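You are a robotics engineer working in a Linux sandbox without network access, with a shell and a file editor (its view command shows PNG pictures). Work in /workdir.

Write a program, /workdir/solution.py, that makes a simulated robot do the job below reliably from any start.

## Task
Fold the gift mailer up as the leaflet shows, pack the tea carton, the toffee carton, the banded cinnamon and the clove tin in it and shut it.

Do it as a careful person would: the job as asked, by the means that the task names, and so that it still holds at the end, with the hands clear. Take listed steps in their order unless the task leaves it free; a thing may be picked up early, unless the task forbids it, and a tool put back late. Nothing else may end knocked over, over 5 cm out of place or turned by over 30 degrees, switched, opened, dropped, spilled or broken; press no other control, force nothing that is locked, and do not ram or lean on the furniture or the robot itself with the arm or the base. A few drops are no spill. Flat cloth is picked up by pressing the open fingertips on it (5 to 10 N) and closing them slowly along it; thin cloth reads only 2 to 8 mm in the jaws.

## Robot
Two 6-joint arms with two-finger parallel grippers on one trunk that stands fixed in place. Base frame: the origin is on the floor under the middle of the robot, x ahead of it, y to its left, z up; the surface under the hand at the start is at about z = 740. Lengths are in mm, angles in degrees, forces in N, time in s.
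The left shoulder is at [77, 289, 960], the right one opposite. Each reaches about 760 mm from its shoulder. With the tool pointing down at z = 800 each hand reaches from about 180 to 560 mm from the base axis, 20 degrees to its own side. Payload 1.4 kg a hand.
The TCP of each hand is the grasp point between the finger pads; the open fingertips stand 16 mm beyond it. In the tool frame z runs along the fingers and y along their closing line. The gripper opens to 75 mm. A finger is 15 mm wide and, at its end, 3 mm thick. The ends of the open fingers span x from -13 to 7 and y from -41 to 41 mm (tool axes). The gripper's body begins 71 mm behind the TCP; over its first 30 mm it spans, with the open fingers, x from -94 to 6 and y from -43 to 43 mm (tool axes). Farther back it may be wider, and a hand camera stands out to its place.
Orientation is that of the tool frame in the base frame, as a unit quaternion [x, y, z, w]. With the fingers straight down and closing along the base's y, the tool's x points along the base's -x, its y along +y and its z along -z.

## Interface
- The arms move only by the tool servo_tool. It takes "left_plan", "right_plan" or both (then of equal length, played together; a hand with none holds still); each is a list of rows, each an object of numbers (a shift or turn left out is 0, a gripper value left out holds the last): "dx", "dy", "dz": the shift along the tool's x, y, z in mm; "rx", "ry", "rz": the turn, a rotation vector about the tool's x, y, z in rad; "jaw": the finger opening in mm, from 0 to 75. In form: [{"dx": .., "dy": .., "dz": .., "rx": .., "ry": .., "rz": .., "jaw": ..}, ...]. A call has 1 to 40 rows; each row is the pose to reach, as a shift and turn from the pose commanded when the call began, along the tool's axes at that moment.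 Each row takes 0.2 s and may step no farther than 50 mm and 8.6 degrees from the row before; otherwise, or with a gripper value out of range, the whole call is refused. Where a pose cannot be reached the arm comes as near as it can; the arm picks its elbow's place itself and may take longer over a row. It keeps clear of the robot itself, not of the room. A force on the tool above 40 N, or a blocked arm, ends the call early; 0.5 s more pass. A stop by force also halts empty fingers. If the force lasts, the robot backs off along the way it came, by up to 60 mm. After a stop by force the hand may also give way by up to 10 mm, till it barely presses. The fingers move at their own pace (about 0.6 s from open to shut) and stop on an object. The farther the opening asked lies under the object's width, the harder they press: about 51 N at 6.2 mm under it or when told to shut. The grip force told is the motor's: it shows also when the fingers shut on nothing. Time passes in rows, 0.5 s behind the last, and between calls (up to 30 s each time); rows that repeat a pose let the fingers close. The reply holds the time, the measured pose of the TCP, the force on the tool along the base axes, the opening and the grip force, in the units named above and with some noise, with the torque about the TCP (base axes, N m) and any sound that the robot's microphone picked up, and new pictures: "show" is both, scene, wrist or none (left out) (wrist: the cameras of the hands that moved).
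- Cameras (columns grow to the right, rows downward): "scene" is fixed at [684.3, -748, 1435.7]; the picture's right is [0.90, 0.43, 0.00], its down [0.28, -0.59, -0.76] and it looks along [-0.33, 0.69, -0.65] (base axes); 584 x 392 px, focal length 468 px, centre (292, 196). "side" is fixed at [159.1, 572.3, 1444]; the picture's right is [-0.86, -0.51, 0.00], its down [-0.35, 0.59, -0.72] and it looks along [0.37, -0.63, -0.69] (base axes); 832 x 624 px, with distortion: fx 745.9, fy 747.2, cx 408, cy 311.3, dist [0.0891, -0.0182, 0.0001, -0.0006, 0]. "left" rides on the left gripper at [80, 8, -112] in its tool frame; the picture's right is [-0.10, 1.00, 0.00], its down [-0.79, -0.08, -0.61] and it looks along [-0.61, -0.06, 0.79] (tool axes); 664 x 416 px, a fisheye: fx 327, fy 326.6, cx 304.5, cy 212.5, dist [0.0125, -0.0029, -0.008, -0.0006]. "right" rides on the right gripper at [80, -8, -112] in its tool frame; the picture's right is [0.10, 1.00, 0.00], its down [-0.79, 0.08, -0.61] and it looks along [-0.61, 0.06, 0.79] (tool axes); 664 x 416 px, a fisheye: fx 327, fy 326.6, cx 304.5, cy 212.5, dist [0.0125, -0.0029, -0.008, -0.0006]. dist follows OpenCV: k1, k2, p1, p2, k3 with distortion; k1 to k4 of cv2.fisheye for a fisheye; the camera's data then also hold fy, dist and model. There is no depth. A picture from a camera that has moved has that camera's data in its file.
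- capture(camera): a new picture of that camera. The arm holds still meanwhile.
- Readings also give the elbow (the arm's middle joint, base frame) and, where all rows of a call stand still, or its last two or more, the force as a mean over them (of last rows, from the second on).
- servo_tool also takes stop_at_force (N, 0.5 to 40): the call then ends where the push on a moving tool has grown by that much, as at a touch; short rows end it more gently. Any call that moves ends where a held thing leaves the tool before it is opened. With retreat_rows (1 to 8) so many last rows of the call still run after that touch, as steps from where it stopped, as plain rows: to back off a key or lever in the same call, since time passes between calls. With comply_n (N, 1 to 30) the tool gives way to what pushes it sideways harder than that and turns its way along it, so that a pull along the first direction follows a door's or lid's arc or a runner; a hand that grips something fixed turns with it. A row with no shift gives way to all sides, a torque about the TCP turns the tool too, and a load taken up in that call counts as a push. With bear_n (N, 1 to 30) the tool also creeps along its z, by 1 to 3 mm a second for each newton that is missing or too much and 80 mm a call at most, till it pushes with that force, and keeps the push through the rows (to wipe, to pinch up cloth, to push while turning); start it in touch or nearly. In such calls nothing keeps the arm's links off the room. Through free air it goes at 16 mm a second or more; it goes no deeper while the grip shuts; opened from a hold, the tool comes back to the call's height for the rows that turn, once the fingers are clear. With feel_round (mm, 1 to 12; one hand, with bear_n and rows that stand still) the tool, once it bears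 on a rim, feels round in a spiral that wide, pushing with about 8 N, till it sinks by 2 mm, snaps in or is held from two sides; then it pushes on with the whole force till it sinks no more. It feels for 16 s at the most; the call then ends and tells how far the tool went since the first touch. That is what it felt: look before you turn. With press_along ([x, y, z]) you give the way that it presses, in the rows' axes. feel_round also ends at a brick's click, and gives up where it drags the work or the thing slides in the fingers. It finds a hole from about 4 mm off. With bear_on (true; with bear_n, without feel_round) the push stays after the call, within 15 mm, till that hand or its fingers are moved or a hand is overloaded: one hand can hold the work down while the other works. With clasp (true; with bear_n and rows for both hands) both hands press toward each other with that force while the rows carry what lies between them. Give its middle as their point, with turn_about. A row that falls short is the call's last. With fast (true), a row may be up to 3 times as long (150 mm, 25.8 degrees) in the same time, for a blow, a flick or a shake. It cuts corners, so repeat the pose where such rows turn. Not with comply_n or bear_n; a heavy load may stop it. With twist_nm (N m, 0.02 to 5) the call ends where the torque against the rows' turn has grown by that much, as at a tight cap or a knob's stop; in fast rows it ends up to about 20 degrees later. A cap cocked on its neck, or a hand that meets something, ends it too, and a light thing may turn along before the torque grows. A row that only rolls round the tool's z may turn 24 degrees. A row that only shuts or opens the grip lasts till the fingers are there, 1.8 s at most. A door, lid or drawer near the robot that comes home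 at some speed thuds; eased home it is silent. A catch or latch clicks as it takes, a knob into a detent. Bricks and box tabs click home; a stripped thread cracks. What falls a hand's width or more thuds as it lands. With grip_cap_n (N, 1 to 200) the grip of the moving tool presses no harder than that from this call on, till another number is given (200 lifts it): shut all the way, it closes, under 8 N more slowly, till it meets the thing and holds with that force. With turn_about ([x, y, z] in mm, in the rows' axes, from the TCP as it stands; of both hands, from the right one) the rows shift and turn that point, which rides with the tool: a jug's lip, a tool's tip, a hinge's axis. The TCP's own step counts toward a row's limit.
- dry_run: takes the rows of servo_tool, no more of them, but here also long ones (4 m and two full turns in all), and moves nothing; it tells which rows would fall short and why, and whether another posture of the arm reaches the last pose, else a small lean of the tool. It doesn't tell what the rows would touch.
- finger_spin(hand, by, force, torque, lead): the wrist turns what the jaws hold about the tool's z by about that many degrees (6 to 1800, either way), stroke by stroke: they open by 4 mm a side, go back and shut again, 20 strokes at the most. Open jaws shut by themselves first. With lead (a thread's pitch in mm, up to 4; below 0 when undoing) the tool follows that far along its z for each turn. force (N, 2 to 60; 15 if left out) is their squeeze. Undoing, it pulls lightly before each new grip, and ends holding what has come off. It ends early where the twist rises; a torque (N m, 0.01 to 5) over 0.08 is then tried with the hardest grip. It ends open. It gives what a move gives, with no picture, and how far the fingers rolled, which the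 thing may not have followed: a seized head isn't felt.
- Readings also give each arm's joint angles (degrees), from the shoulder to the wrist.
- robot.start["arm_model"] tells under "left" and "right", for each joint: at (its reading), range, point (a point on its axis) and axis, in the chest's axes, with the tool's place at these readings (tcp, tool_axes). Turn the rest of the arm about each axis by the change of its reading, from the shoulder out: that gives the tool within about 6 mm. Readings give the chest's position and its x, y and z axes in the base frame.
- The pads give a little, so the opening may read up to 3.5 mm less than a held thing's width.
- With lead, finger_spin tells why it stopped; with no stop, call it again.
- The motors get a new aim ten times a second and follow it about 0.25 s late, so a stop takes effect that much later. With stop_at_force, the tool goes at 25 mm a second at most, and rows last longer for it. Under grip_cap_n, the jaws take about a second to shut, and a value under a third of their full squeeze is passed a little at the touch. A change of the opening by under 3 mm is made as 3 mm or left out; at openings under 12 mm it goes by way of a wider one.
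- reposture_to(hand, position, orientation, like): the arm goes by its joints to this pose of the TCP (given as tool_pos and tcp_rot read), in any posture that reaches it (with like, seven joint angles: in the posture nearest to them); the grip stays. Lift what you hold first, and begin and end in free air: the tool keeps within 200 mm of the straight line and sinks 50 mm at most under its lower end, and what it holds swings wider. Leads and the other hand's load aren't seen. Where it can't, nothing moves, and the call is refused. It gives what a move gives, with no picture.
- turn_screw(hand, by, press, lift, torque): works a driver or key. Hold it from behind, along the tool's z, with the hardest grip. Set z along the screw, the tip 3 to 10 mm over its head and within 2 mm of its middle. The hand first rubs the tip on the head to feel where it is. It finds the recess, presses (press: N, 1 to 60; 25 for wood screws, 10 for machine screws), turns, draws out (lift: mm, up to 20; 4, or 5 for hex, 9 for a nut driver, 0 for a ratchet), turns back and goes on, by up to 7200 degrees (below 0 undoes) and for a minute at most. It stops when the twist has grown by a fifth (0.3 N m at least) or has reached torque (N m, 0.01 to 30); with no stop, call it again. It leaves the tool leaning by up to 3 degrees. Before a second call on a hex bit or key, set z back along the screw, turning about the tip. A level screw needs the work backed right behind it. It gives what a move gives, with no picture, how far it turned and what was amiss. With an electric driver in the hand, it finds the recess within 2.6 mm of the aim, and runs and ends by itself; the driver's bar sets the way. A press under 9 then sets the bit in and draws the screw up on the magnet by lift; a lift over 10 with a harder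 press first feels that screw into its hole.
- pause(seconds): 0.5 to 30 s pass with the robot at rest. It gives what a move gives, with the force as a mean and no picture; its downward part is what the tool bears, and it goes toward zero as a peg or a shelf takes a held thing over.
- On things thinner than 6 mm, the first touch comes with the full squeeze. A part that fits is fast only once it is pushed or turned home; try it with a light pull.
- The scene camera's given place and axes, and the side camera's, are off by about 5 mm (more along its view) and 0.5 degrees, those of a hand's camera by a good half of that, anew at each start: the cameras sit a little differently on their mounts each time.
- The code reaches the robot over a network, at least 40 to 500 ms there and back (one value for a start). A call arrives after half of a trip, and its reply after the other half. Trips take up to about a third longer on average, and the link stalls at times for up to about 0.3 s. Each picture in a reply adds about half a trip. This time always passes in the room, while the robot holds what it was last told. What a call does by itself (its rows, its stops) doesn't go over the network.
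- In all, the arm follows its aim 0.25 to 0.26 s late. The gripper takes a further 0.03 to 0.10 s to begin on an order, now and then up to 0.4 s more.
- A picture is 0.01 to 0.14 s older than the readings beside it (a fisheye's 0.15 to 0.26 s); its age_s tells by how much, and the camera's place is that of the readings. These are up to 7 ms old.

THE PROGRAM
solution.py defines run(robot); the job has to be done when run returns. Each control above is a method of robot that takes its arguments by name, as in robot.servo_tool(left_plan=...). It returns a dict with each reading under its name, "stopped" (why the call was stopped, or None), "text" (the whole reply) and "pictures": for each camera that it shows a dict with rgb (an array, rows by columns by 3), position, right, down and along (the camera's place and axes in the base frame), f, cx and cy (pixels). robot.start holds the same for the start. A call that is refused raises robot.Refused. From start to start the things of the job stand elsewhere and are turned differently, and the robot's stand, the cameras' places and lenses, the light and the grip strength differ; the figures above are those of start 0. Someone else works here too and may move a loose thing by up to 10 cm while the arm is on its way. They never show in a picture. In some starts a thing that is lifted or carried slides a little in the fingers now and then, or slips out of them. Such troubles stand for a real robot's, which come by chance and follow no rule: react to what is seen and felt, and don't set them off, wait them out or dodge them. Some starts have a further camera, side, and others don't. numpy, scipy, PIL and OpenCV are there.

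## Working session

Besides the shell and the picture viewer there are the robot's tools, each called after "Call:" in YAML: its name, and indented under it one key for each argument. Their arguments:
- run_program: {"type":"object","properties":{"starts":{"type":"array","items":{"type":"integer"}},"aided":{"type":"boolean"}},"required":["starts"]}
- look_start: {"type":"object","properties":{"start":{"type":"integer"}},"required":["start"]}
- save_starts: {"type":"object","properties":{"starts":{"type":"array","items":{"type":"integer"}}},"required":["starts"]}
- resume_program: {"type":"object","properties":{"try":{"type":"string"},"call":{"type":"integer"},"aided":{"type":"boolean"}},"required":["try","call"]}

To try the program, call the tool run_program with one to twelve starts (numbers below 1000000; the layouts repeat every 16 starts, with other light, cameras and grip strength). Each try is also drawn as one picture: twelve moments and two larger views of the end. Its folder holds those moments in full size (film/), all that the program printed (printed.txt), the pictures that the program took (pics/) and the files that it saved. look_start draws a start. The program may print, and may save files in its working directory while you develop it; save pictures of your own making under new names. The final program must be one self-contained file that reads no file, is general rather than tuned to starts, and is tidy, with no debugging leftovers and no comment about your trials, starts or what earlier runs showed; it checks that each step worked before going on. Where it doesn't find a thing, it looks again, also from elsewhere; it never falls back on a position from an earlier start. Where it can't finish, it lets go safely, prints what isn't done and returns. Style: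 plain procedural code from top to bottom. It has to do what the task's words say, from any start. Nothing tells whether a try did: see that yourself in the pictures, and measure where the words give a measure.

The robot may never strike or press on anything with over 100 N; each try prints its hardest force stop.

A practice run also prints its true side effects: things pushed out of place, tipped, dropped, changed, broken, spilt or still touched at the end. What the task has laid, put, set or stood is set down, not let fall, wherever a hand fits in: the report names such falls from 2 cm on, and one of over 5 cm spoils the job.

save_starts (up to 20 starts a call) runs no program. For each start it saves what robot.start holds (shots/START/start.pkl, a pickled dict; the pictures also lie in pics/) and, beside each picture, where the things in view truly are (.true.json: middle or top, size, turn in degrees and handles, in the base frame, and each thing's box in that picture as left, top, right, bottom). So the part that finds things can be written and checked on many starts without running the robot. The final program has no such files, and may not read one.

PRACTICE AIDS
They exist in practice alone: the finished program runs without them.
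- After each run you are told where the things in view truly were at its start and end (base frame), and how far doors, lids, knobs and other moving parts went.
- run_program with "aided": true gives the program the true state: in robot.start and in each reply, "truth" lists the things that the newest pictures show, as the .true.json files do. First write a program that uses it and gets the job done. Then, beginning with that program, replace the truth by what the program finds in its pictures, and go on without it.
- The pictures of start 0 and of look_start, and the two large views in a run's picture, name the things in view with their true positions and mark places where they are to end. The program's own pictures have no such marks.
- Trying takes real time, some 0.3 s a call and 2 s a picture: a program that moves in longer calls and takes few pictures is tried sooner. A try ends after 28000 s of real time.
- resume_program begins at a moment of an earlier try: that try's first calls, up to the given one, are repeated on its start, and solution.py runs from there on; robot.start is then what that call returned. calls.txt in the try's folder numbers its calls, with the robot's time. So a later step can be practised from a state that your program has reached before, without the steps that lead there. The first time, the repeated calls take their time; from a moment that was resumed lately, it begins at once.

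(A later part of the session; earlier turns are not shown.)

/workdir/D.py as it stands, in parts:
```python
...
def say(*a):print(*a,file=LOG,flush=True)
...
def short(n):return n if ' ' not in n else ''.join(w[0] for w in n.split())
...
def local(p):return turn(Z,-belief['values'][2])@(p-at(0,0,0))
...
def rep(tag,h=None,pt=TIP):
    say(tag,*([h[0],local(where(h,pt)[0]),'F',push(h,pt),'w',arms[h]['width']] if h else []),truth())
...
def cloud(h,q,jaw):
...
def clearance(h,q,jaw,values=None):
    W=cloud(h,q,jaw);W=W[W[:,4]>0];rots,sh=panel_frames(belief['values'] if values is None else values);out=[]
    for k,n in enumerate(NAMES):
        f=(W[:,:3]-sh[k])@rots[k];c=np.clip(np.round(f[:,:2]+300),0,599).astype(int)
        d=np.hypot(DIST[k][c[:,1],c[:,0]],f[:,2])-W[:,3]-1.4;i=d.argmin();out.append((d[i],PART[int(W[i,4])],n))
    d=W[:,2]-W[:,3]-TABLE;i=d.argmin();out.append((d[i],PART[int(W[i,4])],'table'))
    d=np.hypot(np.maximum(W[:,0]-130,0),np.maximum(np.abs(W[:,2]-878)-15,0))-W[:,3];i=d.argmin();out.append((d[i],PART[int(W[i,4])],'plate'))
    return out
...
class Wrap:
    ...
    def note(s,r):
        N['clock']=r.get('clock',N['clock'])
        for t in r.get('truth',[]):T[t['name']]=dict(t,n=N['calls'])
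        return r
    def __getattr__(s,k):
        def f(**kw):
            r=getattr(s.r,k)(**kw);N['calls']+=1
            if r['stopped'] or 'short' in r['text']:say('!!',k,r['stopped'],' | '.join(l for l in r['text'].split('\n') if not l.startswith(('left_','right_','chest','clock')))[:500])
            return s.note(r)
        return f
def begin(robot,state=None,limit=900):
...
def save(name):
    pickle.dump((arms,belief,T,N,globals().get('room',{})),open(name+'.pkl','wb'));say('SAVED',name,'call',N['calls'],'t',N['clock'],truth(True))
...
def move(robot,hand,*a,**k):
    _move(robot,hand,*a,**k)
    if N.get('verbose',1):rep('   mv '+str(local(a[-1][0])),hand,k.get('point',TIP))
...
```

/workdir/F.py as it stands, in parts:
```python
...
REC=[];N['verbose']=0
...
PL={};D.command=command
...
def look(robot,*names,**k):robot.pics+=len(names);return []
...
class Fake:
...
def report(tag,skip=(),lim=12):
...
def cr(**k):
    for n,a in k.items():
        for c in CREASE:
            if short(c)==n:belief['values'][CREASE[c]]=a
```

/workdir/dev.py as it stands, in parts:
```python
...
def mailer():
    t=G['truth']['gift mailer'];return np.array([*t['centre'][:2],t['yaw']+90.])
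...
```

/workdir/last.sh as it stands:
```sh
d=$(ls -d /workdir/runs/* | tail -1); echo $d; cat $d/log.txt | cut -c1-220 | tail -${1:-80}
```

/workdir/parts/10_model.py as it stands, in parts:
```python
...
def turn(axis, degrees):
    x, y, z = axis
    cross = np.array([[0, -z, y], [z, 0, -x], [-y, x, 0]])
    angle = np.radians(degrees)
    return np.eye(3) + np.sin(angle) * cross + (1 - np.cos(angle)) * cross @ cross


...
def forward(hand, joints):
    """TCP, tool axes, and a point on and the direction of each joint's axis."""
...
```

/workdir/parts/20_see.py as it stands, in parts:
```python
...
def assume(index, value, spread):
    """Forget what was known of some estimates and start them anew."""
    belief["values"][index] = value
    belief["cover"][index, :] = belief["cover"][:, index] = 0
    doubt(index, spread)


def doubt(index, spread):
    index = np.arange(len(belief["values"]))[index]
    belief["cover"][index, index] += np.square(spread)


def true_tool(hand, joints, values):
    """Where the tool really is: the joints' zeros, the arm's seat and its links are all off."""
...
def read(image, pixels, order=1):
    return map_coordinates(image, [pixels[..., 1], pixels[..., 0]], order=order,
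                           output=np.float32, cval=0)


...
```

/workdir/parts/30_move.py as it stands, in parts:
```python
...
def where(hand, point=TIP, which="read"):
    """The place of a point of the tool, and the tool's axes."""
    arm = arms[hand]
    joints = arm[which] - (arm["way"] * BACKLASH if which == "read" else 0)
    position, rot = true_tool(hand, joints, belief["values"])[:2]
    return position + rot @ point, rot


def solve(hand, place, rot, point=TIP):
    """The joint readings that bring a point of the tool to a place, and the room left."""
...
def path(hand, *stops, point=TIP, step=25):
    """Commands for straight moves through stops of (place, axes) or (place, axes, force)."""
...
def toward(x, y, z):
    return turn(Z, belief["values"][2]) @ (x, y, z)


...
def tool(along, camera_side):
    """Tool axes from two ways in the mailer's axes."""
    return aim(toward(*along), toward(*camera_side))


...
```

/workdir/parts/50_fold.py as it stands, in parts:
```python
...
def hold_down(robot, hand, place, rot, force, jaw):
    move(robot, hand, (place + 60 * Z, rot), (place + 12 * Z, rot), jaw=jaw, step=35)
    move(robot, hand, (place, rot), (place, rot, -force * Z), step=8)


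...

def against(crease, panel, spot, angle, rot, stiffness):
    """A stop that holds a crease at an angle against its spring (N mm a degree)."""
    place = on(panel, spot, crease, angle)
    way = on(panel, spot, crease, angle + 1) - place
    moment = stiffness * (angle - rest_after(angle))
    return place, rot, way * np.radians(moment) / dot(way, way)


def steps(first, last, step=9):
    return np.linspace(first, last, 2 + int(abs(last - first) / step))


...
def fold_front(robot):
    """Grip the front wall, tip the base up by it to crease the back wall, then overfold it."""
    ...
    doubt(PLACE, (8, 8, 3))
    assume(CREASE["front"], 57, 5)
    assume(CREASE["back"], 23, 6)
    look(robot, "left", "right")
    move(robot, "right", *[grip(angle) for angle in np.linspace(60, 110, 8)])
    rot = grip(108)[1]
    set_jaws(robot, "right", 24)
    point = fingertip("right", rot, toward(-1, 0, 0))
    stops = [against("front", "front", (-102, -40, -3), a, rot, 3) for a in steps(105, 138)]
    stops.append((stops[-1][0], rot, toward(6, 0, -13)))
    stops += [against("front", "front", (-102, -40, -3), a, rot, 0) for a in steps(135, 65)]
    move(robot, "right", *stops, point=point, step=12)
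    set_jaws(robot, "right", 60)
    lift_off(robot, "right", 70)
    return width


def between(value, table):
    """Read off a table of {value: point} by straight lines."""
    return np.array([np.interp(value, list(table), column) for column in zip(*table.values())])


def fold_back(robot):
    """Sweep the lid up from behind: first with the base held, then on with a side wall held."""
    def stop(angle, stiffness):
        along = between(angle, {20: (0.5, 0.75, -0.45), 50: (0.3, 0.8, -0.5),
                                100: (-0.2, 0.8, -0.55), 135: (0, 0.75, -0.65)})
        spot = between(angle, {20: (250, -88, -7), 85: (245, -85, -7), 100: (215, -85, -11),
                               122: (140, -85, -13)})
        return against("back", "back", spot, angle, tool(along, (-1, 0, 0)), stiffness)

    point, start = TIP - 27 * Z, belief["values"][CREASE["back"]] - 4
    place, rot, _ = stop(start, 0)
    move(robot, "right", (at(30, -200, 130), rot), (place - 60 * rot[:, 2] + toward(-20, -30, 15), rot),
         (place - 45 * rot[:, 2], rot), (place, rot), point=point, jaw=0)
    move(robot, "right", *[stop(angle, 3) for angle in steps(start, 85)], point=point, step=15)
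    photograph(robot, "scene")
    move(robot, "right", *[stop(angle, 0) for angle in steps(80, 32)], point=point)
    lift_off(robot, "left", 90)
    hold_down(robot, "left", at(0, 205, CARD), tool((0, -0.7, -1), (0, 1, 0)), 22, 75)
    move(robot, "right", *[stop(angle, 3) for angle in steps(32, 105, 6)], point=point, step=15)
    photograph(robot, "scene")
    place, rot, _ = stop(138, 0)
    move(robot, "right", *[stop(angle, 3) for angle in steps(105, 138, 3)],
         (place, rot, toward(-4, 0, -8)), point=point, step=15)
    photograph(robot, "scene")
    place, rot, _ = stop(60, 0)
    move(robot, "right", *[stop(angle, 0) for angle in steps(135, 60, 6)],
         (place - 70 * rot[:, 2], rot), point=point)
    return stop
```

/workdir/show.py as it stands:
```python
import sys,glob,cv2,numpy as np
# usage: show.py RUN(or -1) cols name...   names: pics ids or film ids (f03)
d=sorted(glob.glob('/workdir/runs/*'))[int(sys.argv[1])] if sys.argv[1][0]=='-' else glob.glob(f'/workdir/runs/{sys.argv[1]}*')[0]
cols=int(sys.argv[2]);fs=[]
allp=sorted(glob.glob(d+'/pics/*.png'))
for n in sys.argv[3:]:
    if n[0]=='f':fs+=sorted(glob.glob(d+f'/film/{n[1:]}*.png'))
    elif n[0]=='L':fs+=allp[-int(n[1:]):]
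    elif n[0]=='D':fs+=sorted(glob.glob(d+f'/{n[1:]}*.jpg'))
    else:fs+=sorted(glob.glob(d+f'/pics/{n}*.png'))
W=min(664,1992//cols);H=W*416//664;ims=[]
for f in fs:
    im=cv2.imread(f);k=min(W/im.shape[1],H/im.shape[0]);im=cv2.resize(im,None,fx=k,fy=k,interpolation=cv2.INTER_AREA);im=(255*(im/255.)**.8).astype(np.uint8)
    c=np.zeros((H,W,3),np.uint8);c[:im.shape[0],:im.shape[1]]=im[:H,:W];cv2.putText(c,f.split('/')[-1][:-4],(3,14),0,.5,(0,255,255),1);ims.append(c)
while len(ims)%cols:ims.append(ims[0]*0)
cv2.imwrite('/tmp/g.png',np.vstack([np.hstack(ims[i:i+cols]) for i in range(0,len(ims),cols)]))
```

```bash
cd /workdir && ./last.sh 20
```

```text
/workdir/runs/031_start4
   mv [22.  60.  14.8] l [17.6 60.5 14. ] F [0.2 0.3 0.2] w 0.0 [393 -12 4 t2] front=56 back=24
   mv [22.  60.   2.8] l [12.8 65.9  2.1] F [  1.3  -1.2 -23.2] w 0.0 [393 -14 3 t1] front=58 back=24
  fit ['9le', '10ri'] 464 0.9 [393 -14 3 t1][391.8 -12.6   3.4] front=58/59 back=24/23
   mv [-44.7 -40.   33.8] r [-45.  -41.6  34.4] F [-0.1  0.4  0.9] w 2.5 [394 -14 4] front=108 back=24
   mv [-78.4 -40.   41.4] r [-81.2 -40.3  42. ] F [ 0.4  0.  -0.4] w 24.5 [395 -14 4] front=72 back=24
   mv [-65.6 -40.  107.2] r [-66.3 -40.3 107.5] F [ 0.2 -0.3  0.6] w 59.5 [395 -14 4] front=66 back=24
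('front', 2.4) r [-66.3 -40.3 107.5] F [ 0.2 -0.3  0.6] w 59.5 [395 -14 4] front=66 back=24
  fit ['11ri', '12sc'] 970 0.36 [395 -14 4][395.2 -13.1   4.2] front=66/66 back=24/24
SAVED c call 41 t 89.2 [395 -14 4][395.2 -13.1   4.2] front=66/66 back=24/24
   mv [240.9 -88.   60.5] r [239.4 -87.8  61.7] F [-0.  -0.1 -0.7] w 0.0 [395 -15 4] front=66 back=24
   mv [ 79.9 -85.  188.6] r [ 80.5 -87.5 183.5] F [-1.   0.1  1. ] w 0.0 [395 -15 4] front=66 back=80 lid=8
   mv [223.5 -87.4  97.5] r [226.4 -89.9 100.4] F [ 0.3  0.9 -0.9] w 0.0 [395 -15 4] front=66 back=34
   mv [21.8 57.5 97.5] l [19.8 56.8 96.5] F [-0.5  0.6  1.8] w 0.0 [396 -15 4] front=66 back=33
   mv [  0.  205.   14.8] l [ -0.9 207.7  12.7] F [-0.  -0.6 -0.2] w 75.0 [396 -15 4] front=66? back=33
   mv [  0.  205.    2.8] l [ -5.5 209.1   4.8] F [  0.3  -1.5 -25.4] w 74.8 [396 -15 4] front=66? back=33
   mv [ 31. -85. 141.] r [ 32.9 -84.6 141. ] F [-1.2  0.2 -0.7] w 0.0 [396 -15 4] front=66? back=104 lid=6
   mv [  3.1 -85.   66.9] r [  3.7 -83.7  69.1] F [-4.3 -1.  -7.8] w 0.0 [395 -15 4] front=66? back=140 lid=7 lbe=-6 rbe=-6
   mv [ 143.3 -143.9  199.6] r [ 145.6 -143.1  199.1] F [0.1 0.1 0.2] w 0.0 [395 -15 4] front=66? back=140?
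  fit ['13ri', '14le', '15sc'] 976 0.46 [395 -15 4][393.2 -15.6   4. ] front=66?/66 back=140?/73
SAVED d call 56 t 128.3 [395 -15 4][393.2 -15.6   4. ] front=66?/66 back=140?/73
```

```bash
cd /workdir
python - <<'E'
s=open('/workdir/parts/50_fold.py').read()
a=s.index('def against(');b=s.index('def steps')
s=s[:a]+'''def against(crease, panel, spot, angle, rot, moment):
    """A stop that holds a crease at an angle by a spot of a panel, against a moment in N mm."""
    place = on(panel, spot, crease, angle)
    way = on(panel, spot, crease, angle + 1) - place
    return place, rot, way * np.radians(moment) / dot(way, way)


'''+s[b:]
s=s.replace("a, rot, 3) for","a, rot, 220) for").replace("stop(angle, 3)","stop(angle, 220)").replace("def stop(angle, stiffness)","def stop(angle, moment)").replace("(-1, 0, 0)), stiffness)","(-1, 0, 0)), moment)")
s=s.replace('''{20: (0.5, 0.75, -0.45), 50: (0.3, 0.8, -0.5),
                                100: (-0.2, 0.8, -0.55), 135: (0, 0.75, -0.65)}''','''{20: (0.5, 0.75, -0.45), 45: (0.25, 0.85, -0.45),
                                80: (-0.3, 0.85, -0.42), 135: (0, 0.75, -0.65)}''').replace('''{20: (250, -88, -7), 85: (245, -85, -7), 100: (215, -85, -11),
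                               122: (140, -85, -13)}''','''{20: (250, -88, -7), 65: (243, -85, -7), 80: (210, -85, -11),
                               110: (136, -85, -13)}''').replace("steps(start, 85)","steps(start, 85, 5)")
s+='''

def hold_base(robot, hand, across):
    """Bear on the base with open fingers, leaning away to the hand's own side."""
    side = SIDE[hand]
    rot = tool((0.2, -0.6 * side, -1), (0, side, 0))
    move(robot, hand, (at(-20, 150 * side, 170), rot), (at(-10, across + 30 * side, 90), rot),
         jaw=50, step=35)
    hold_down(robot, hand, at(0, across, CARD), rot, 20, 50)


def withdraw(robot, hand, jaw=None):
    """Take a hand up and out to its own side, where its camera sees the mailer."""
    side = SIDE[hand]
    place, rot = where(hand, which="planned")
    move(robot, hand, (place, rot), (place + 30 * Z - 50 * rot[:, 2], rot),
         (at(-20, 215 * side, 150), tool((0.3, -0.5 * side, -1), (-1, 0, 0))), jaw=jaw, step=35)


def fold_ear(robot, hand, wall):
    """Push an ear round, low down so that its wall stays put."""
    side, ear, end = SIDE[hand], f"{hand} {wall} ear", 1 if wall == "back" else -1
    lean = {"front": {0: (0.35, -0.65, -0.65), 90: (0.2, -0.68, -0.68)},
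            "back": {0: (-0.1, -0.7, -0.7), 80: (0.45, -0.6, -0.65)}}[wall]

    def stop(angle, moment):
        rot = tool(between(angle, lean) * (1, side, 1), (-1, 0, 0))
        return against(ear, ear, (73 * end, 136 * side, -5), angle, rot, moment)

    place, rot, _ = stop(-25, 0)
    move(robot, hand, (place + toward(0, 75 * side, 75), rot), (place, rot), jaw=0, step=35)
    move(robot, hand, *[stop(angle, 60) for angle in steps(-10, 140, 8)], step=10)
    rep('pushed', hand)
    place, rot, _ = stop(62, 0)
    move(robot, hand, *[stop(angle, 0) for angle in steps(130, 62, 15)],
         (place - 90 * rot[:, 2], rot))
    return stop
'''
open('/workdir/parts/50_fold.py','w').write(s)
s=open('/workdir/F.py').read()
s+='''
D.rep=lambda *a:None
def near(h,stop,pt=TIP,jaw=0,n=4):
    q=solve(h,*stop[:2],pt)[0];return ' '.join(f'{short(c[2])}:{c[1]}{c[0]:.0f}' for c in sorted(clearance(h,q,jaw))[:n])
'''
open('/workdir/F.py','w').write(s)
E
cat > /tmp/t2.py <<'E'
import sys;sys.path.insert(0,'/workdir')
from F import *
for x in(375,410):
  try:
    r=Fake(x,0,0,front=20)
    fold_front(r);report(f'ff{x}',('front','rfe'));cr(front=69,back=25)
    stop=fold_back(r);report('fb')
    for a in(45,65,72,80,95,110)*(x<400):
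        cr(back=a);print(a,near('right',stop(a,0),TIP-27*Z))
    cr(back=73);withdraw(r,'right');withdraw(r,'left');report('wd')
    for h in('right','left'):
        hold_base(r,OTHER[h],25*SIDE[h]);report('hold')
        for w in('front','back'):
            stop=fold_ear(r,h,w);e=short(f'{h} {w} ear');report(e,(e,))
            for a in(0,45,90,140)*(h=='right')*(x<400):
                cr(**{e:a});print(a,near(h,stop(a,0)))
            cr(**{e:73})
        withdraw(r,h);withdraw(r,OTHER[h]);report('wd')
  except Trouble as e:print(e);report('err')
E
python /tmp/t2.py
```

```text
ff375 l n=55 room 23(J4) apart 58
ff375 r n=107 room 19(J3) apart 26 | plate arm 34@24
the right hand cannot reach [469. -85. 891.]
err r n=31 room 33(J5) apart 61 | lid finger 10@29 | tuck finger 1@30 | rw finger 11@29
ff410 l n=55 room 23(J4) apart 58
ff410 r n=107 room 22(J4) apart 26
the right hand cannot reach [565. -85. 901.]
err r n=31 room 33(J5) apart 61 | lid finger 10@29 | tuck finger 1@30 | rw finger 11@29
```

```bash
cd /workdir && cat > /tmp/t3.py <<'E'
import sys;sys.path.insert(0,'/workdir')
from F import *
for x in(375,410):
  r=Fake(x,0,0,front=20)
  for a in(60,70,80,90,100):
    n=np.array([-np.sin(np.radians(a)),0,np.cos(np.radians(a))]);out=[]
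    for b in(.1,.25,.4,.55):
      best=None
      for c in np.arange(.5,-.6,-.03):
        z=np.array([c,np.sqrt(1-c*c-b*b),-b])
        if solve('right',on('back',(215,-85,-10),'back',a),tool(z,(-1,0,0)),TIP-27*Z)[1]>8:best=z
      out.append(f'{np.round(best,2)} {best@n:.2f}' if best is not None else '-')
    print(x,a,*out)
E
python /tmp/t3.py
```

```text
375 60 [ 0.1  1.  -0.1] -0.09 [-0.1  1.  -0.2] -0.01 [-0.1  0.9 -0.4] -0.11 [-0.1  0.8 -0.6] -0.19
375 70 [ 0.   1.  -0.1] -0.05 [-0.2  0.9 -0.2] 0.06 [-0.2  0.9 -0.4] 0.04 [-0.2  0.8 -0.6] -0.01
375 80 [ 0.   1.  -0.1] -0.04 [-0.2  0.9 -0.2] 0.17 [-0.2  0.9 -0.4] 0.15 [-0.2  0.8 -0.6] 0.15
375 90 [ 0.   1.  -0.1] -0.02 [-0.2  0.9 -0.2] 0.25 [-0.3  0.9 -0.4] 0.28 [-0.3  0.8 -0.6] 0.28
375 100 [ 0.   1.  -0.1] -0.00 [-0.3  0.9 -0.2] 0.32 [-0.3  0.8 -0.4] 0.40 [-0.3  0.8 -0.6] 0.43
410 60 [ 0.1  1.  -0.1] -0.09 [-0.   1.  -0.2] -0.09 [-0.   0.9 -0.4] -0.19 [ 0.   0.8 -0.6] -0.29
410 70 [ 0.1  1.  -0.1] -0.08 [-0.1  1.  -0.2] 0.01 [-0.1  0.9 -0.4] -0.07 [-0.   0.8 -0.6] -0.15
410 80 [ 0.1  1.  -0.1] -0.07 [-0.2  0.9 -0.2] 0.11 [-0.2  0.9 -0.4] 0.09 [-0.1  0.8 -0.6] 0.03
410 90 [ 0.   1.  -0.1] -0.02 [-0.2  0.9 -0.2] 0.19 [-0.2  0.9 -0.4] 0.22 [-0.2  0.8 -0.6] 0.22
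410 100 [ 0.   1.  -0.1] -0.00 [-0.2  0.9 -0.2] 0.29 [-0.3  0.9 -0.4] 0.35 [-0.3  0.8 -0.6] 0.37
```

```bash
cd /workdir && python - <<'E'
s=open('/workdir/parts/50_fold.py').read()
s=s.replace('''{20: (0.5, 0.75, -0.45), 45: (0.25, 0.85, -0.45),
                                80: (-0.3, 0.85, -0.42), 135: (0, 0.75, -0.65)}''','''{20: (0.5, 0.75, -0.45), 45: (0.25, 0.88, -0.4),
                                75: (-0.1, 0.95, -0.28), 100: (-0.2, 0.85, -0.45),
                                135: (0, 0.75, -0.65)}''').replace('''{20: (250, -88, -7), 65: (243, -85, -7), 80: (210, -85, -11),
                               110: (136, -85, -13)}''','''{20: (250, -88, -7), 70: (242, -85, -7), 85: (205, -85, -9),
                               110: (136, -85, -13)}''').replace("steps(start, 85, 5)","steps(start, 70)").replace("steps(80, 32)","steps(65, 30)").replace("steps(32, 105, 6)","steps(30, 105, 5)")
open('/workdir/parts/50_fold.py','w').write(s)
E
python /tmp/t2.py
```

```text
ff375 l n=55 room 23(J4) apart 58
ff375 r n=107 room 19(J3) apart 26 | plate arm 34@24
fb l n=31 room 34(J6) apart 154
fb r n=120 room 15(J5) apart 61 | lid finger 9@33 | tuck finger -1@32 | rw body 11@32
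45 tuck:finger1 lid:finger7 rw:finger12 rbe:cam99
65 tuck:finger-1 lid:finger4 rw:finger10 rbe:body107
72 tuck:finger-1 lid:finger0 rw:finger5 rbe:body102
80 lid:finger-1 rw:finger0 tuck:finger3 rbe:body85
95 lid:finger0 rw:finger2 tuck:finger31 back:finger51
110 lid:finger2 rw:finger4 back:finger13 rbe:finger19
wd l n=30 room 27(J6) apart 388
wd r n=12 room 10(J4) apart 319
hold l n=39 room 49(J4) apart 144 | base finger 8@35 | table finger 11@35
rfe r n=38 room 15(J3) apart 38 | plate cam 8@3
0 rfe:finger-0 table:finger24 ro:finger26 rt:finger29
45 rfe:finger6 ro:finger31 table:finger34 rt:finger38
90 rfe:finger14 front:finger34 ro:finger37 table:finger40
140 rfe:finger6 front:finger18 base:finger34 ro:finger36
rbe r n=39 room 20(J4) apart 35 | rw finger 7@27
0 rbe:finger1 rw:body19 ro:finger25 table:finger26
45 rbe:finger1 rw:body21 ro:finger31 table:finger34
90 rbe:finger11 rw:finger22 rfe:finger24 ro:finger33
140 rw:finger7 rbe:finger11 back:finger20 rfe:finger22
wd l n=31 room 50(J3) apart 154 | base finger 8@0 | table finger 11@0
wd r n=8 room 40(J3) apart 115
hold r n=39 room 49(J4) apart 125 | base finger 8@35 | rfe cam 2@29 | rbe cam 10@35 | table finger 11@35
lfe l n=38 room 15(J3) apart 38 | plate cam 8@3
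lbe l n=39 room 20(J4) apart 35 | lw finger 7@27
wd l n=8 room 40(J3) apart 115
wd r n=31 room 50(J3) apart 154 | base finger 8@0 | rfe cam 2@0 | rbe cam 10@0 | table finger 11@0
ff410 l n=55 room 23(J4) apart 58
ff410 r n=107 room 22(J4) apart 26
fb l n=31 room 33(J6) apart 153
fb r n=120 room 15(J5) apart 61 | lid finger 9@33 | tuck finger -1@32 | rw body 11@32
the right hand cannot reach [ 559. -173.  962.]
```

```bash
cd /workdir && python - <<'E'
s=open('/workdir/parts/50_fold.py').read()
a=s.index('def hold_base(');b=s.index('def withdraw')
s=s[:a]+'''def hold_base(robot, hand, across):
    """Bear on the base with the open fingers side by side, so that it cannot turn."""
    rot = tool((0.55, 0, -1), (-1, 0, 0))
    move(robot, hand, (at(-20, 150 * SIDE[hand], 150), rot), (at(-5, across, 110), rot),
         jaw=70, step=35)
    hold_down(robot, hand, at(10, across, CARD), rot, 26, 70)


'''+s[b:]
s=s.replace('''    lean = {"front": {0: (0.35, -0.65, -0.65), 90: (0.2, -0.68, -0.68)},
            "back": {0: (-0.1, -0.7, -0.7), 80: (0.45, -0.6, -0.65)}}[wall]
''','''    poses = {"front": {0: (0.4, -0.55, -0.7, -0.5, 1, 0), 90: (0.1, -0.68, -0.7, -1, 0.4, 0)},
             "back": {0: (-0.05, -0.7, -0.7, -1, 0, 0), 80: (0.45, -0.62, -0.62, -1, 0, 0)}}[wall]
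''').replace('''        rot = tool(between(angle, lean) * (1, side, 1), (-1, 0, 0))
''','''        rot = tool(*between(angle, poses).reshape(2, 3) * (1, side, 1))
''').replace('''         (place - 70 * rot[:, 2], rot), point=point)
    return stop''','''         (place + toward(-10, -75, 15), rot), point=point)
    return stop''')
open('/workdir/parts/50_fold.py','w').write(s)
E
sed -i 's/25\*SIDE\[h\]/-25*SIDE[h]/; s/(375,410)/(370,400)/; s/for a in(45,65,72,80,95,110)\*(x<400)/for a in()/' /tmp/t2.py; python /tmp/t2.py
```

```text
ff370 l n=55 room 23(J4) apart 58
ff370 r n=107 room 18(J3) apart 26 | plate arm 29@24
fb l n=31 room 34(J6) apart 154
fb r n=121 room 15(J5) apart 61 | lid finger 9@33 | tuck finger -1@32 | rw body 11@32
wd l n=30 room 27(J6) apart 388
wd r n=12 room 10(J4) apart 325
hold l n=27 room 48(J3) apart 178
rfe r n=58 room 7(J3) apart 50
0 rfe:finger-1 table:finger24 front:finger26 ro:finger27
45 rfe:finger-1 ro:finger31 table:finger34 rt:finger36
90 rfe:finger13 front:finger35 ro:finger37 rw:finger37
140 rfe:finger8 front:finger21 rw:body34 base:finger34
rbe r n=41 room 27(J4) apart 58 | rw finger 9@30
0 rbe:finger-0 rw:body19 ro:finger25 table:finger26
45 rbe:finger2 rw:body24 ro:finger31 table:finger33
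90 rbe:finger12 rw:finger23 rfe:finger24 ro:finger32
140 rw:finger9 rbe:finger12 back:finger19 rfe:finger21
wd l n=20 room 47(J3) apart 175
wd r n=8 room 38(J3) apart 145
hold r n=27 room 48(J3) apart 148
lfe l n=58 room 7(J3) apart 50
lbe l n=41 room 27(J4) apart 58 | lw finger 9@30
wd l n=8 room 38(J3) apart 145
wd r n=20 room 47(J3) apart 175
ff400 l n=55 room 23(J4) apart 58
ff400 r n=107 room 22(J3) apart 26
fb l n=31 room 33(J6) apart 153
fb r n=121 room 15(J5) apart 61 | lid finger 9@33 | tuck finger -1@32 | rw body 11@32
the right hand cannot reach [ 544. -182.  953.]
```

```bash
cd /workdir && python - <<'E'
s=open('/workdir/parts/50_fold.py').read()
s=s.replace('''(place + toward(-10, -75, 15), rot), point=point)''','''(place + toward(-10, -70, 10), stop(30, 0)[1]), point=point)''')
open('/workdir/parts/50_fold.py','w').write(s)
E
python /tmp/t2.py | tail -14 | grep -v '^[0-9]'
cat > solution.py <<'E'
import sys; sys.path.insert(0,'/workdir')
from D import *
def run(robot):
    robot=begin(robot,'031_start4/d',limit=600);N['verbose']=0
    withdraw(robot,'right');withdraw(robot,'left')
    doubt(PLACE,(3,3,1));look(robot,'right','left')
    for h in('right','left'):
        hold_base(robot,OTHER[h],-25*SIDE[h]);rep('hold',OTHER[h])
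        for w in('front','back'):
            fold_ear(robot,h,w);rep(w,h);assume(CREASE[f'{h} {w} ear'],72,6);doubt(PLACE,(3,3,1.5));doubt(CREASE[w],3)
            look(robot,h)
        withdraw(robot,h);withdraw(robot,OTHER[h])
        doubt(PLACE,(3,3,1));look(robot,'right','left')
    save('e')
E
```

```text
fb l n=31 room 33(J6) apart 153
fb r n=122 room 15(J5) apart 61 | lid finger 9@33 | tuck finger -1@32 | rw body 11@32
wd l n=30 room 27(J6) apart 388
wd r n=11 room 31(J5) apart 322
hold l n=27 room 53(J4) apart 178
rfe r n=58 room 14(J3) apart 50
rbe r n=41 room 21(J4) apart 58 | rw finger 9@30
wd l n=20 room 50(J4) apart 175
wd r n=8 room 43(J5) apart 145
hold r n=27 room 53(J4) apart 148
lfe l n=58 room 14(J3) apart 50
lbe l n=41 room 21(J4) apart 58 | lw finger 9@30
wd l n=8 room 43(J5) apart 145
wd r n=20 room 50(J4) apart 175
```

Call:
resume_program:
  try: "031_start4"
  call: 56
  aided: true

```text
start 4: the program crashed; ended at 192 s after 23 calls; force stops 1, the hardest at 40 N; side effects: gift is still touched; picture: runs/032_start4/film.png
truly, at the start (base frame, mm): gift mailer middle [456.0, -7.0, 741.0], turned -88.0 degrees; tea carton middle [565.0, 373.0, 750.0], turned 68.0 degrees; gift mailer inside top [460.0, -7.0, 743.0], turned -88.0 degrees; toffee carton middle [311.0, 275.0, 749.0], turned 109.0 degrees; banded cinnamon middle [339.0, -291.0, 749.0], turned 128.0 degrees; clove tin middle [448.0, -308.0, 749.0], turned 89.0 degrees; gift mailer left front ear middle [364.0, 114.0, 741.0], turned to -0.0 degrees (shut 90.0, open 0.0); gift mailer left inner wall middle [447.0, 197.0, 741.0], turned to 0.0 degrees (shut 90.0, open 0.0); gift mailer left wall top middle [449.0, 163.0, 741.0], turned to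 0.0 degrees (shut 90.0, open 0.0); gift mailer right front ear middle [375.0, -135.0, 741.0], turned to -0.0 degrees (shut 90.0, open 0.0); gift mailer left outer wall middle [450.0, 128.0, 741.0], turned to -0.0 degrees (shut 90.0, open 0.0); gift mailer front wall middle [368.0, -11.0, 741.0], turned to 0.0 degrees (shut 90.0, open 0.0); gift mailer right outer wall middle [462.0, -142.0, 741.0], turned to -0.0 degrees (shut 90.0, open 0.0); gift mailer right wall top middle [463.0, -176.0, 741.0], turned to 0.0 degrees (shut 90.0, open 0.0); gift mailer right inner wall middle [465.0, -211.0, 741.0], turned to 0.0 degrees (shut 90.0, open 0.0); gift mailer left back ear middle [537.0, 122.0, 741.0], turned to 0.0 degrees (shut 90.0, open 0.0)
truly, at the end (base frame, mm): gift mailer middle [401.0, -13.0, 741.0], turned -88.0 degrees; tea carton middle [565.0, 373.0, 750.0], turned 68.0 degrees; gift mailer inside top [405.0, -13.0, 743.0], turned -88.0 degrees; toffee carton middle [311.0, 275.0, 749.0], turned 109.0 degrees; banded cinnamon middle [339.0, -291.0, 749.0], turned 128.0 degrees; clove tin middle [448.0, -308.0, 749.0], turned 89.0 degrees; gift mailer left front ear middle [326.0, 110.0, 768.0], turned to 1.4 degrees (shut 90.0, open 0.0); gift mailer back wall middle [472.0, -11.0, 770.0], turned to 63.1 degrees (shut 90.0, open 0.0); gift mailer front wall middle [329.0, -15.0, 768.0], turned to 59.5 degrees (shut 90.0, open 0.0); gift mailer right back ear middle [454.0, -120.0, 779.0], turned to 70.4 degrees (shut 90.0, open 0.0); gift mailer right front ear middle [353.0, -124.0, 779.0], turned to 68.6 degrees (shut 90.0, open 0.0); gift mailer left outer wall middle [397.0, 122.0, 742.0], turned to 0.2 degrees (shut 90.0, open 0.0); gift mailer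 left wall top middle [396.0, 157.0, 742.0], turned to -0.2 degrees (shut 90.0, open 0.0); gift mailer right outer wall middle [405.0, -148.0, 742.0], turned to 0.0 degrees (shut 90.0, open 0.0); gift mailer left inner wall middle [395.0, 191.0, 742.0], turned to 0.3 degrees (shut 90.0, open 0.0); gift mailer lid middle [510.0, -10.0, 847.0], turned to 0.7 degrees (shut 90.0, open 0.0)
truly, parts that move: gift mailer left front ear turns from 90 (shut) to 0 (open) degrees: -0 at the start, -0 to 1.4 on the way, 1.4 at the end; gift mailer left inner wall turns from 90 (shut) to 0 (open) degrees: 0 at the start, 0 to 0.4 on the way, 0.3 at the end; gift mailer left wall top turns from 90 (shut) to 0 (open) degrees: 0 at the start, -0.4 to 0.7 on the way, -0.2 at the end; gift mailer right front ear turns from 90 (shut) to 0 (open) degrees: -0 at the start, -0 to 133.8 on the way, 68.6 at the end; gift mailer left outer wall turns from 90 (shut) to 0 (open) degrees: -0 at the start, -0.2 to 2.1 on the way, 0.2 at the end; gift mailer front wall turns from 90 (shut) to 0 (open) degrees: 0 at the start, 0 to 108.5 on the way, 59.5 at the end; gift mailer right outer wall turns from 90 (shut) to 0 (open) degrees: -0 at the start, -0 to 0.9 on the way, 0 at the end; gift mailer right wall top turns from 90 (shut) to 0 (open) degrees: 0 at the start, 0 to 0.8 on the way, 0.6 at the end
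Traceback (most recent call last):
  File "solution.py", line 10, in run
    fold_ear(robot,h,w);rep(w,h);assume(CREASE[f'{h} {w} ear'],72,6);doubt(PLACE,(3,3,1.5));doubt(CREASE[w],3)
    ~~~~~~~~^^^^^^^^^^^
  File "/workdir/parts/50_fold.py", line 155, in fold_ear
    move(robot, hand, (place + toward(0, 75 * side, 75), rot), (place, rot), jaw=0, step=35)
    ~~~~^^^^^^^^^^^^^^^^^^^^^^^^^^^^^^^^^^^^^^^^^^^^^^^^^^^^^^^^^^^^^^^^^^^^^^^^^^^^^^^^^^^^
  File "/workdir/D.py", line 98, in move
    _move(robot,hand,*a,**k)
    ~~~~~^^^^^^^^^^^^^^^^^^^
  File "/workdir/parts/30_move.py", line 132, in move
    send(robot, {hand: path(hand, *stops, point=point, step=step)}, jaws, **options)
    ~~~~^^^^^^^^^^^^^^^^^^^^^^^^^^^^^^^^^^^^^^^^^^^^^^^^^^^^^^^^^^^^^^^^^^^^^^^^^^^^
  File "/workdir/parts/30_move.py", line 127, in send
    raise Trouble(f"a move ended early ({reply['stopped'] or 'out of reach'})")
D.Trouble: a move ended early (stopped in row 20 (left hand): the force on the tool passed its limit at 40 N (the readings are from after the stop); the commanded pose is now the measured one)
```

```bash
cd /workdir && ./last.sh 30; python show.py -1 3 Do02 | head -0
```

```text
/workdir/runs/032_start4
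  fit ['16ri', '17le'] 884 0.41 [395 -15 4][396.9 -15.7   3.7] front=66?/66 back=140?/73
hold l [ 5.4 29.9  3.6] F [  1.   -0.2 -28. ] w 69.9 [396 -16 4] front=66 back=72
pushed r [-38.2 -77.4  32.3] F [-0.4  2.9 -0.7] w 0.0 [396 -15 4] front=59 back=72 rfe=134
front r [ -54.3 -181.1   92.8] F [-0.2 -0.4  1.3] w 0.0 [396 -15 4] front=59 back=72 rfe=69
  fit ['18ri'] 256 0.6 [396 -15 4][397.9 -15.2   3.8] front=59/66 back=72/73 rfe=69/72
pushed r [ 38.7 -73.9  27. ] F [ 0.8  0.7 -0.4] w 0.0 [396 -15 4] front=59 back=63 rfe=69 rbe=138
back r [   1.3 -179.5   83.3] F [-1.5 -1.9  2.3] w 0.0 [396 -15 4] front=59 back=63 rfe=69 rbe=70
  fit ['19ri'] 161 0.52 [396 -15 4][399.7 -15.5   3.8] front=59/66 back=63/66 rfe=69/72 rbe=70/71
  fit ['20ri', '21le'] 716 0.54 [396 -15 4][398.9 -16.1   3.5] front=59?/63 back=63?/65 rfe=69/69 rbe=70/71
hold r [  0.2 -29.8  -1.5] F [  0.8  -0.  -27.3] w 70.0 [396 -15 4] front=59 back=63 rfe=69 rbe=70
!! servo_tool stopped in row 20 (left hand): the force on the tool passed its limit at 40 N (the readings are from after the stop); the commanded pose is now the measured one left joints allow a turn about the tool's z o
```

```bash
cd /workdir && grep '!!' runs/032*/log.txt; tail -3 runs/032*/calls.txt | cut -c1-300; ls runs/032*/film; python show.py -1 2 f10 f11 f12 Do020
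```

```text
!! servo_tool stopped in row 20 (left hand): the force on the tool passed its limit at 40 N (the readings are from after the stop); the commanded pose is now the measured one left joints allow a turn about the tool's z of: [90.0, -40.0] | stops so far: 1, the hardest at 40 N | stopped in row 20 (left hand): the force on the tool passed its limit at 40 N (the readings are from after the stop); the commanded pose is now the measured one
77 183.8 s servo_tool
78 187.1 s servo_tool
79 191.8 s servo_tool
00_45s.png
01_58s.png
02_66s.png
03_80s.png
04_97s.png
05_110s.png
06_119s.png
07_129s.png
08_147s.png
09_169s.png
10_179s.png
11_192s.png
```

View /tmp/g.png

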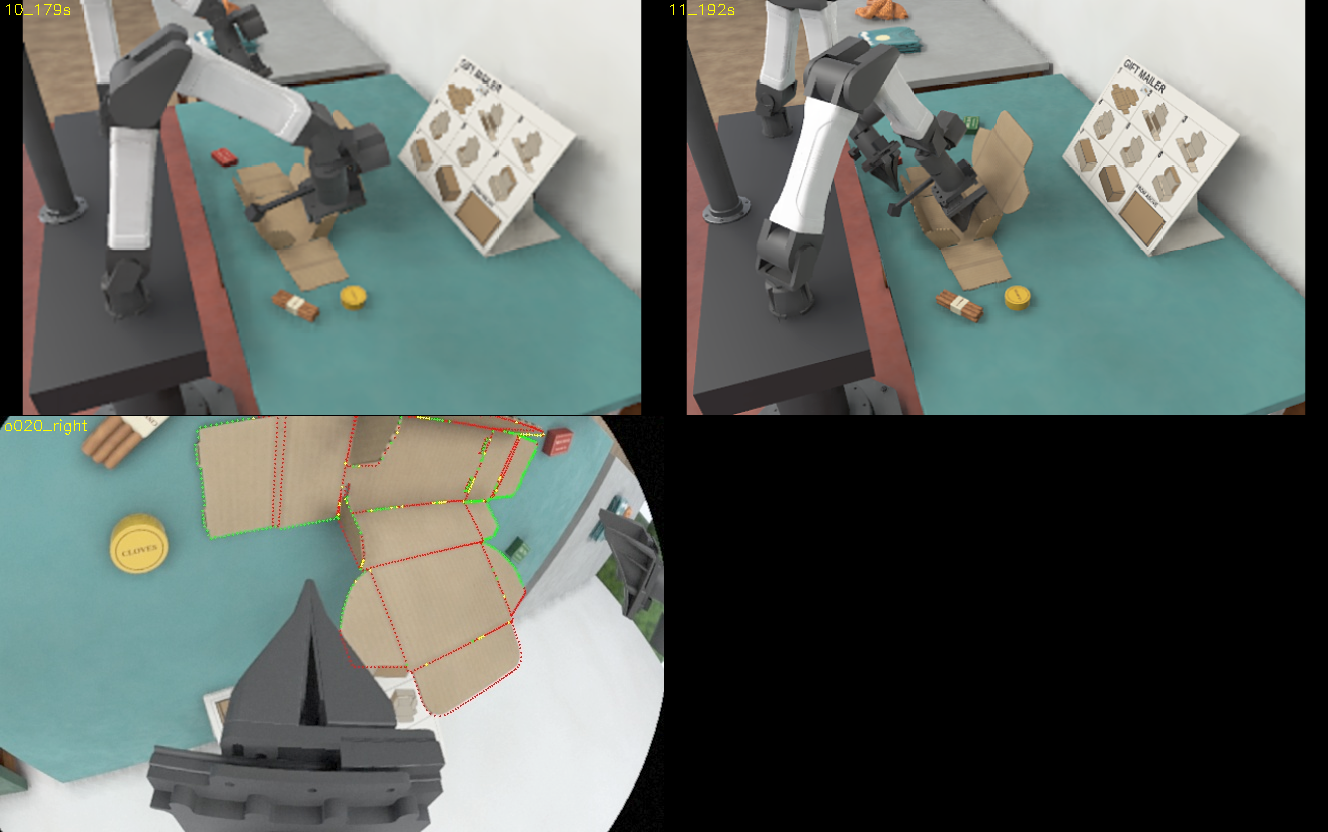

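```bash
cd /workdir && python - <<'E'
s=open('D.py').read()
s=s.replace("""            return s.note(r)
        return f""","""            if r['stopped']:
                for h in SIDE:
                    if h+'_joint angles' in r:
                        q=np.delete(np.array(r[h+'_joint angles'],float),2);p,R=true_tool(h,q,belief['values'])[:2];say('   at',h,local(p+R@TIP),'q',q,'F',r[h+'_force'],[(round(c[0]),)+c[1:] for c in sorted(clearance(h,q,arms[h]['width']))[:3]])
            return s.note(r)
        return f""")
open('D.py','w').write(s)
E
cat > /tmp/t3.py <<'E'
import sys;sys.path.insert(0,'/workdir')
from F import *
r=Fake(396,-15,4,front=59,back=63)
withdraw(r,'left');REC.clear()
_s=D.send
def sd(robot,plans,*a,**k):
    for i,c in enumerate(plans['left']):
        q=PL[c.tobytes()];W=cloud('left',q,0);p,R=forward('left',q)[:2];print(i+1,local(p+R@TIP),q,W[W[:,4]==3][0,:3],[(round(c[0]),)+c[1:] for c in sorted(clearance('left',q,0))[:2]])
    sys.exit()
D.send=sd
fold_ear(r,'left','front')
E
python /tmp/t3.py | tail -9; python - <<'E'
import cv2,glob
im=cv2.imread(glob.glob('/workdir/runs/032*/film/11*')[0]);print(im.shape);h,w=im.shape[:2]
cv2.imwrite('/tmp/g.png',cv2.resize(im[int(h*.15):int(h*.6),int(w*.15):int(w*.55)],None,fx=4,fy=4,interpolation=cv2.INTER_CUBIC))
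E
```

```text
11 [-65.4 208.   98.9] [ 12.8 -12.4 153.1   4.7  68.  -23.9] [210.6 307.2 884.8] [(59, 'cam', 'plate'), (96, 'finger', 'left front ear')]
12 [-69.5 207.4  94.3] [ 13.5 -13.4 155.8   1.9  67.8 -27.6] [212.2 312.  877.6] [(60, 'cam', 'plate'), (93, 'finger', 'left front ear')]
13 [-73.7 206.8  89.7] [ 14.3 -14.2 158.4  -1.   67.5 -31.4] [214.3 316.5 870.8] [(62, 'cam', 'plate'), (89, 'finger', 'left front ear')]
14 [-77.8 206.1  85. ] [ 14.9 -14.8 161.   -4.   67.2 -35.3] [216.8 320.5 864.4] [(65, 'cam', 'plate'), (86, 'finger', 'left front ear')]
15 [-81.9 205.5  80.4] [ 15.6 -15.3 163.6  -7.   66.8 -39.2] [219.6 324.2 858.5] [(68, 'cam', 'plate'), (83, 'finger', 'left front ear')]
16 [-81.9 186.8  61.6] [ 21.1  -7.  164.9 -18.3  70.3 -34.7] [220.9 305.5 839.8] [(57, 'finger', 'left front ear'), (71, 'finger', 'table')]
17 [-81.9 168.   42.9] [ 26.2   2.4 165.  -29.   73.7 -30.6] [222.3 286.8 821. ] [(31, 'finger', 'left front ear'), (52, 'finger', 'table')]
18 [-81.9 149.3  24.1] [ 30.8  12.  163.9 -38.4  76.7 -27.1] [223.6 268.1 802.3] [(7, 'finger', 'left front ear'), (33, 'finger', 'table')]
19 [-81.9 130.5   5.4] [ 34.9  21.  161.7 -45.9  79.6 -24. ] [224.9 249.4 783.5] [(0, 'finger', 'left front ear'), (15, 'finger', 'table')]
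(400, 640, 3)
```

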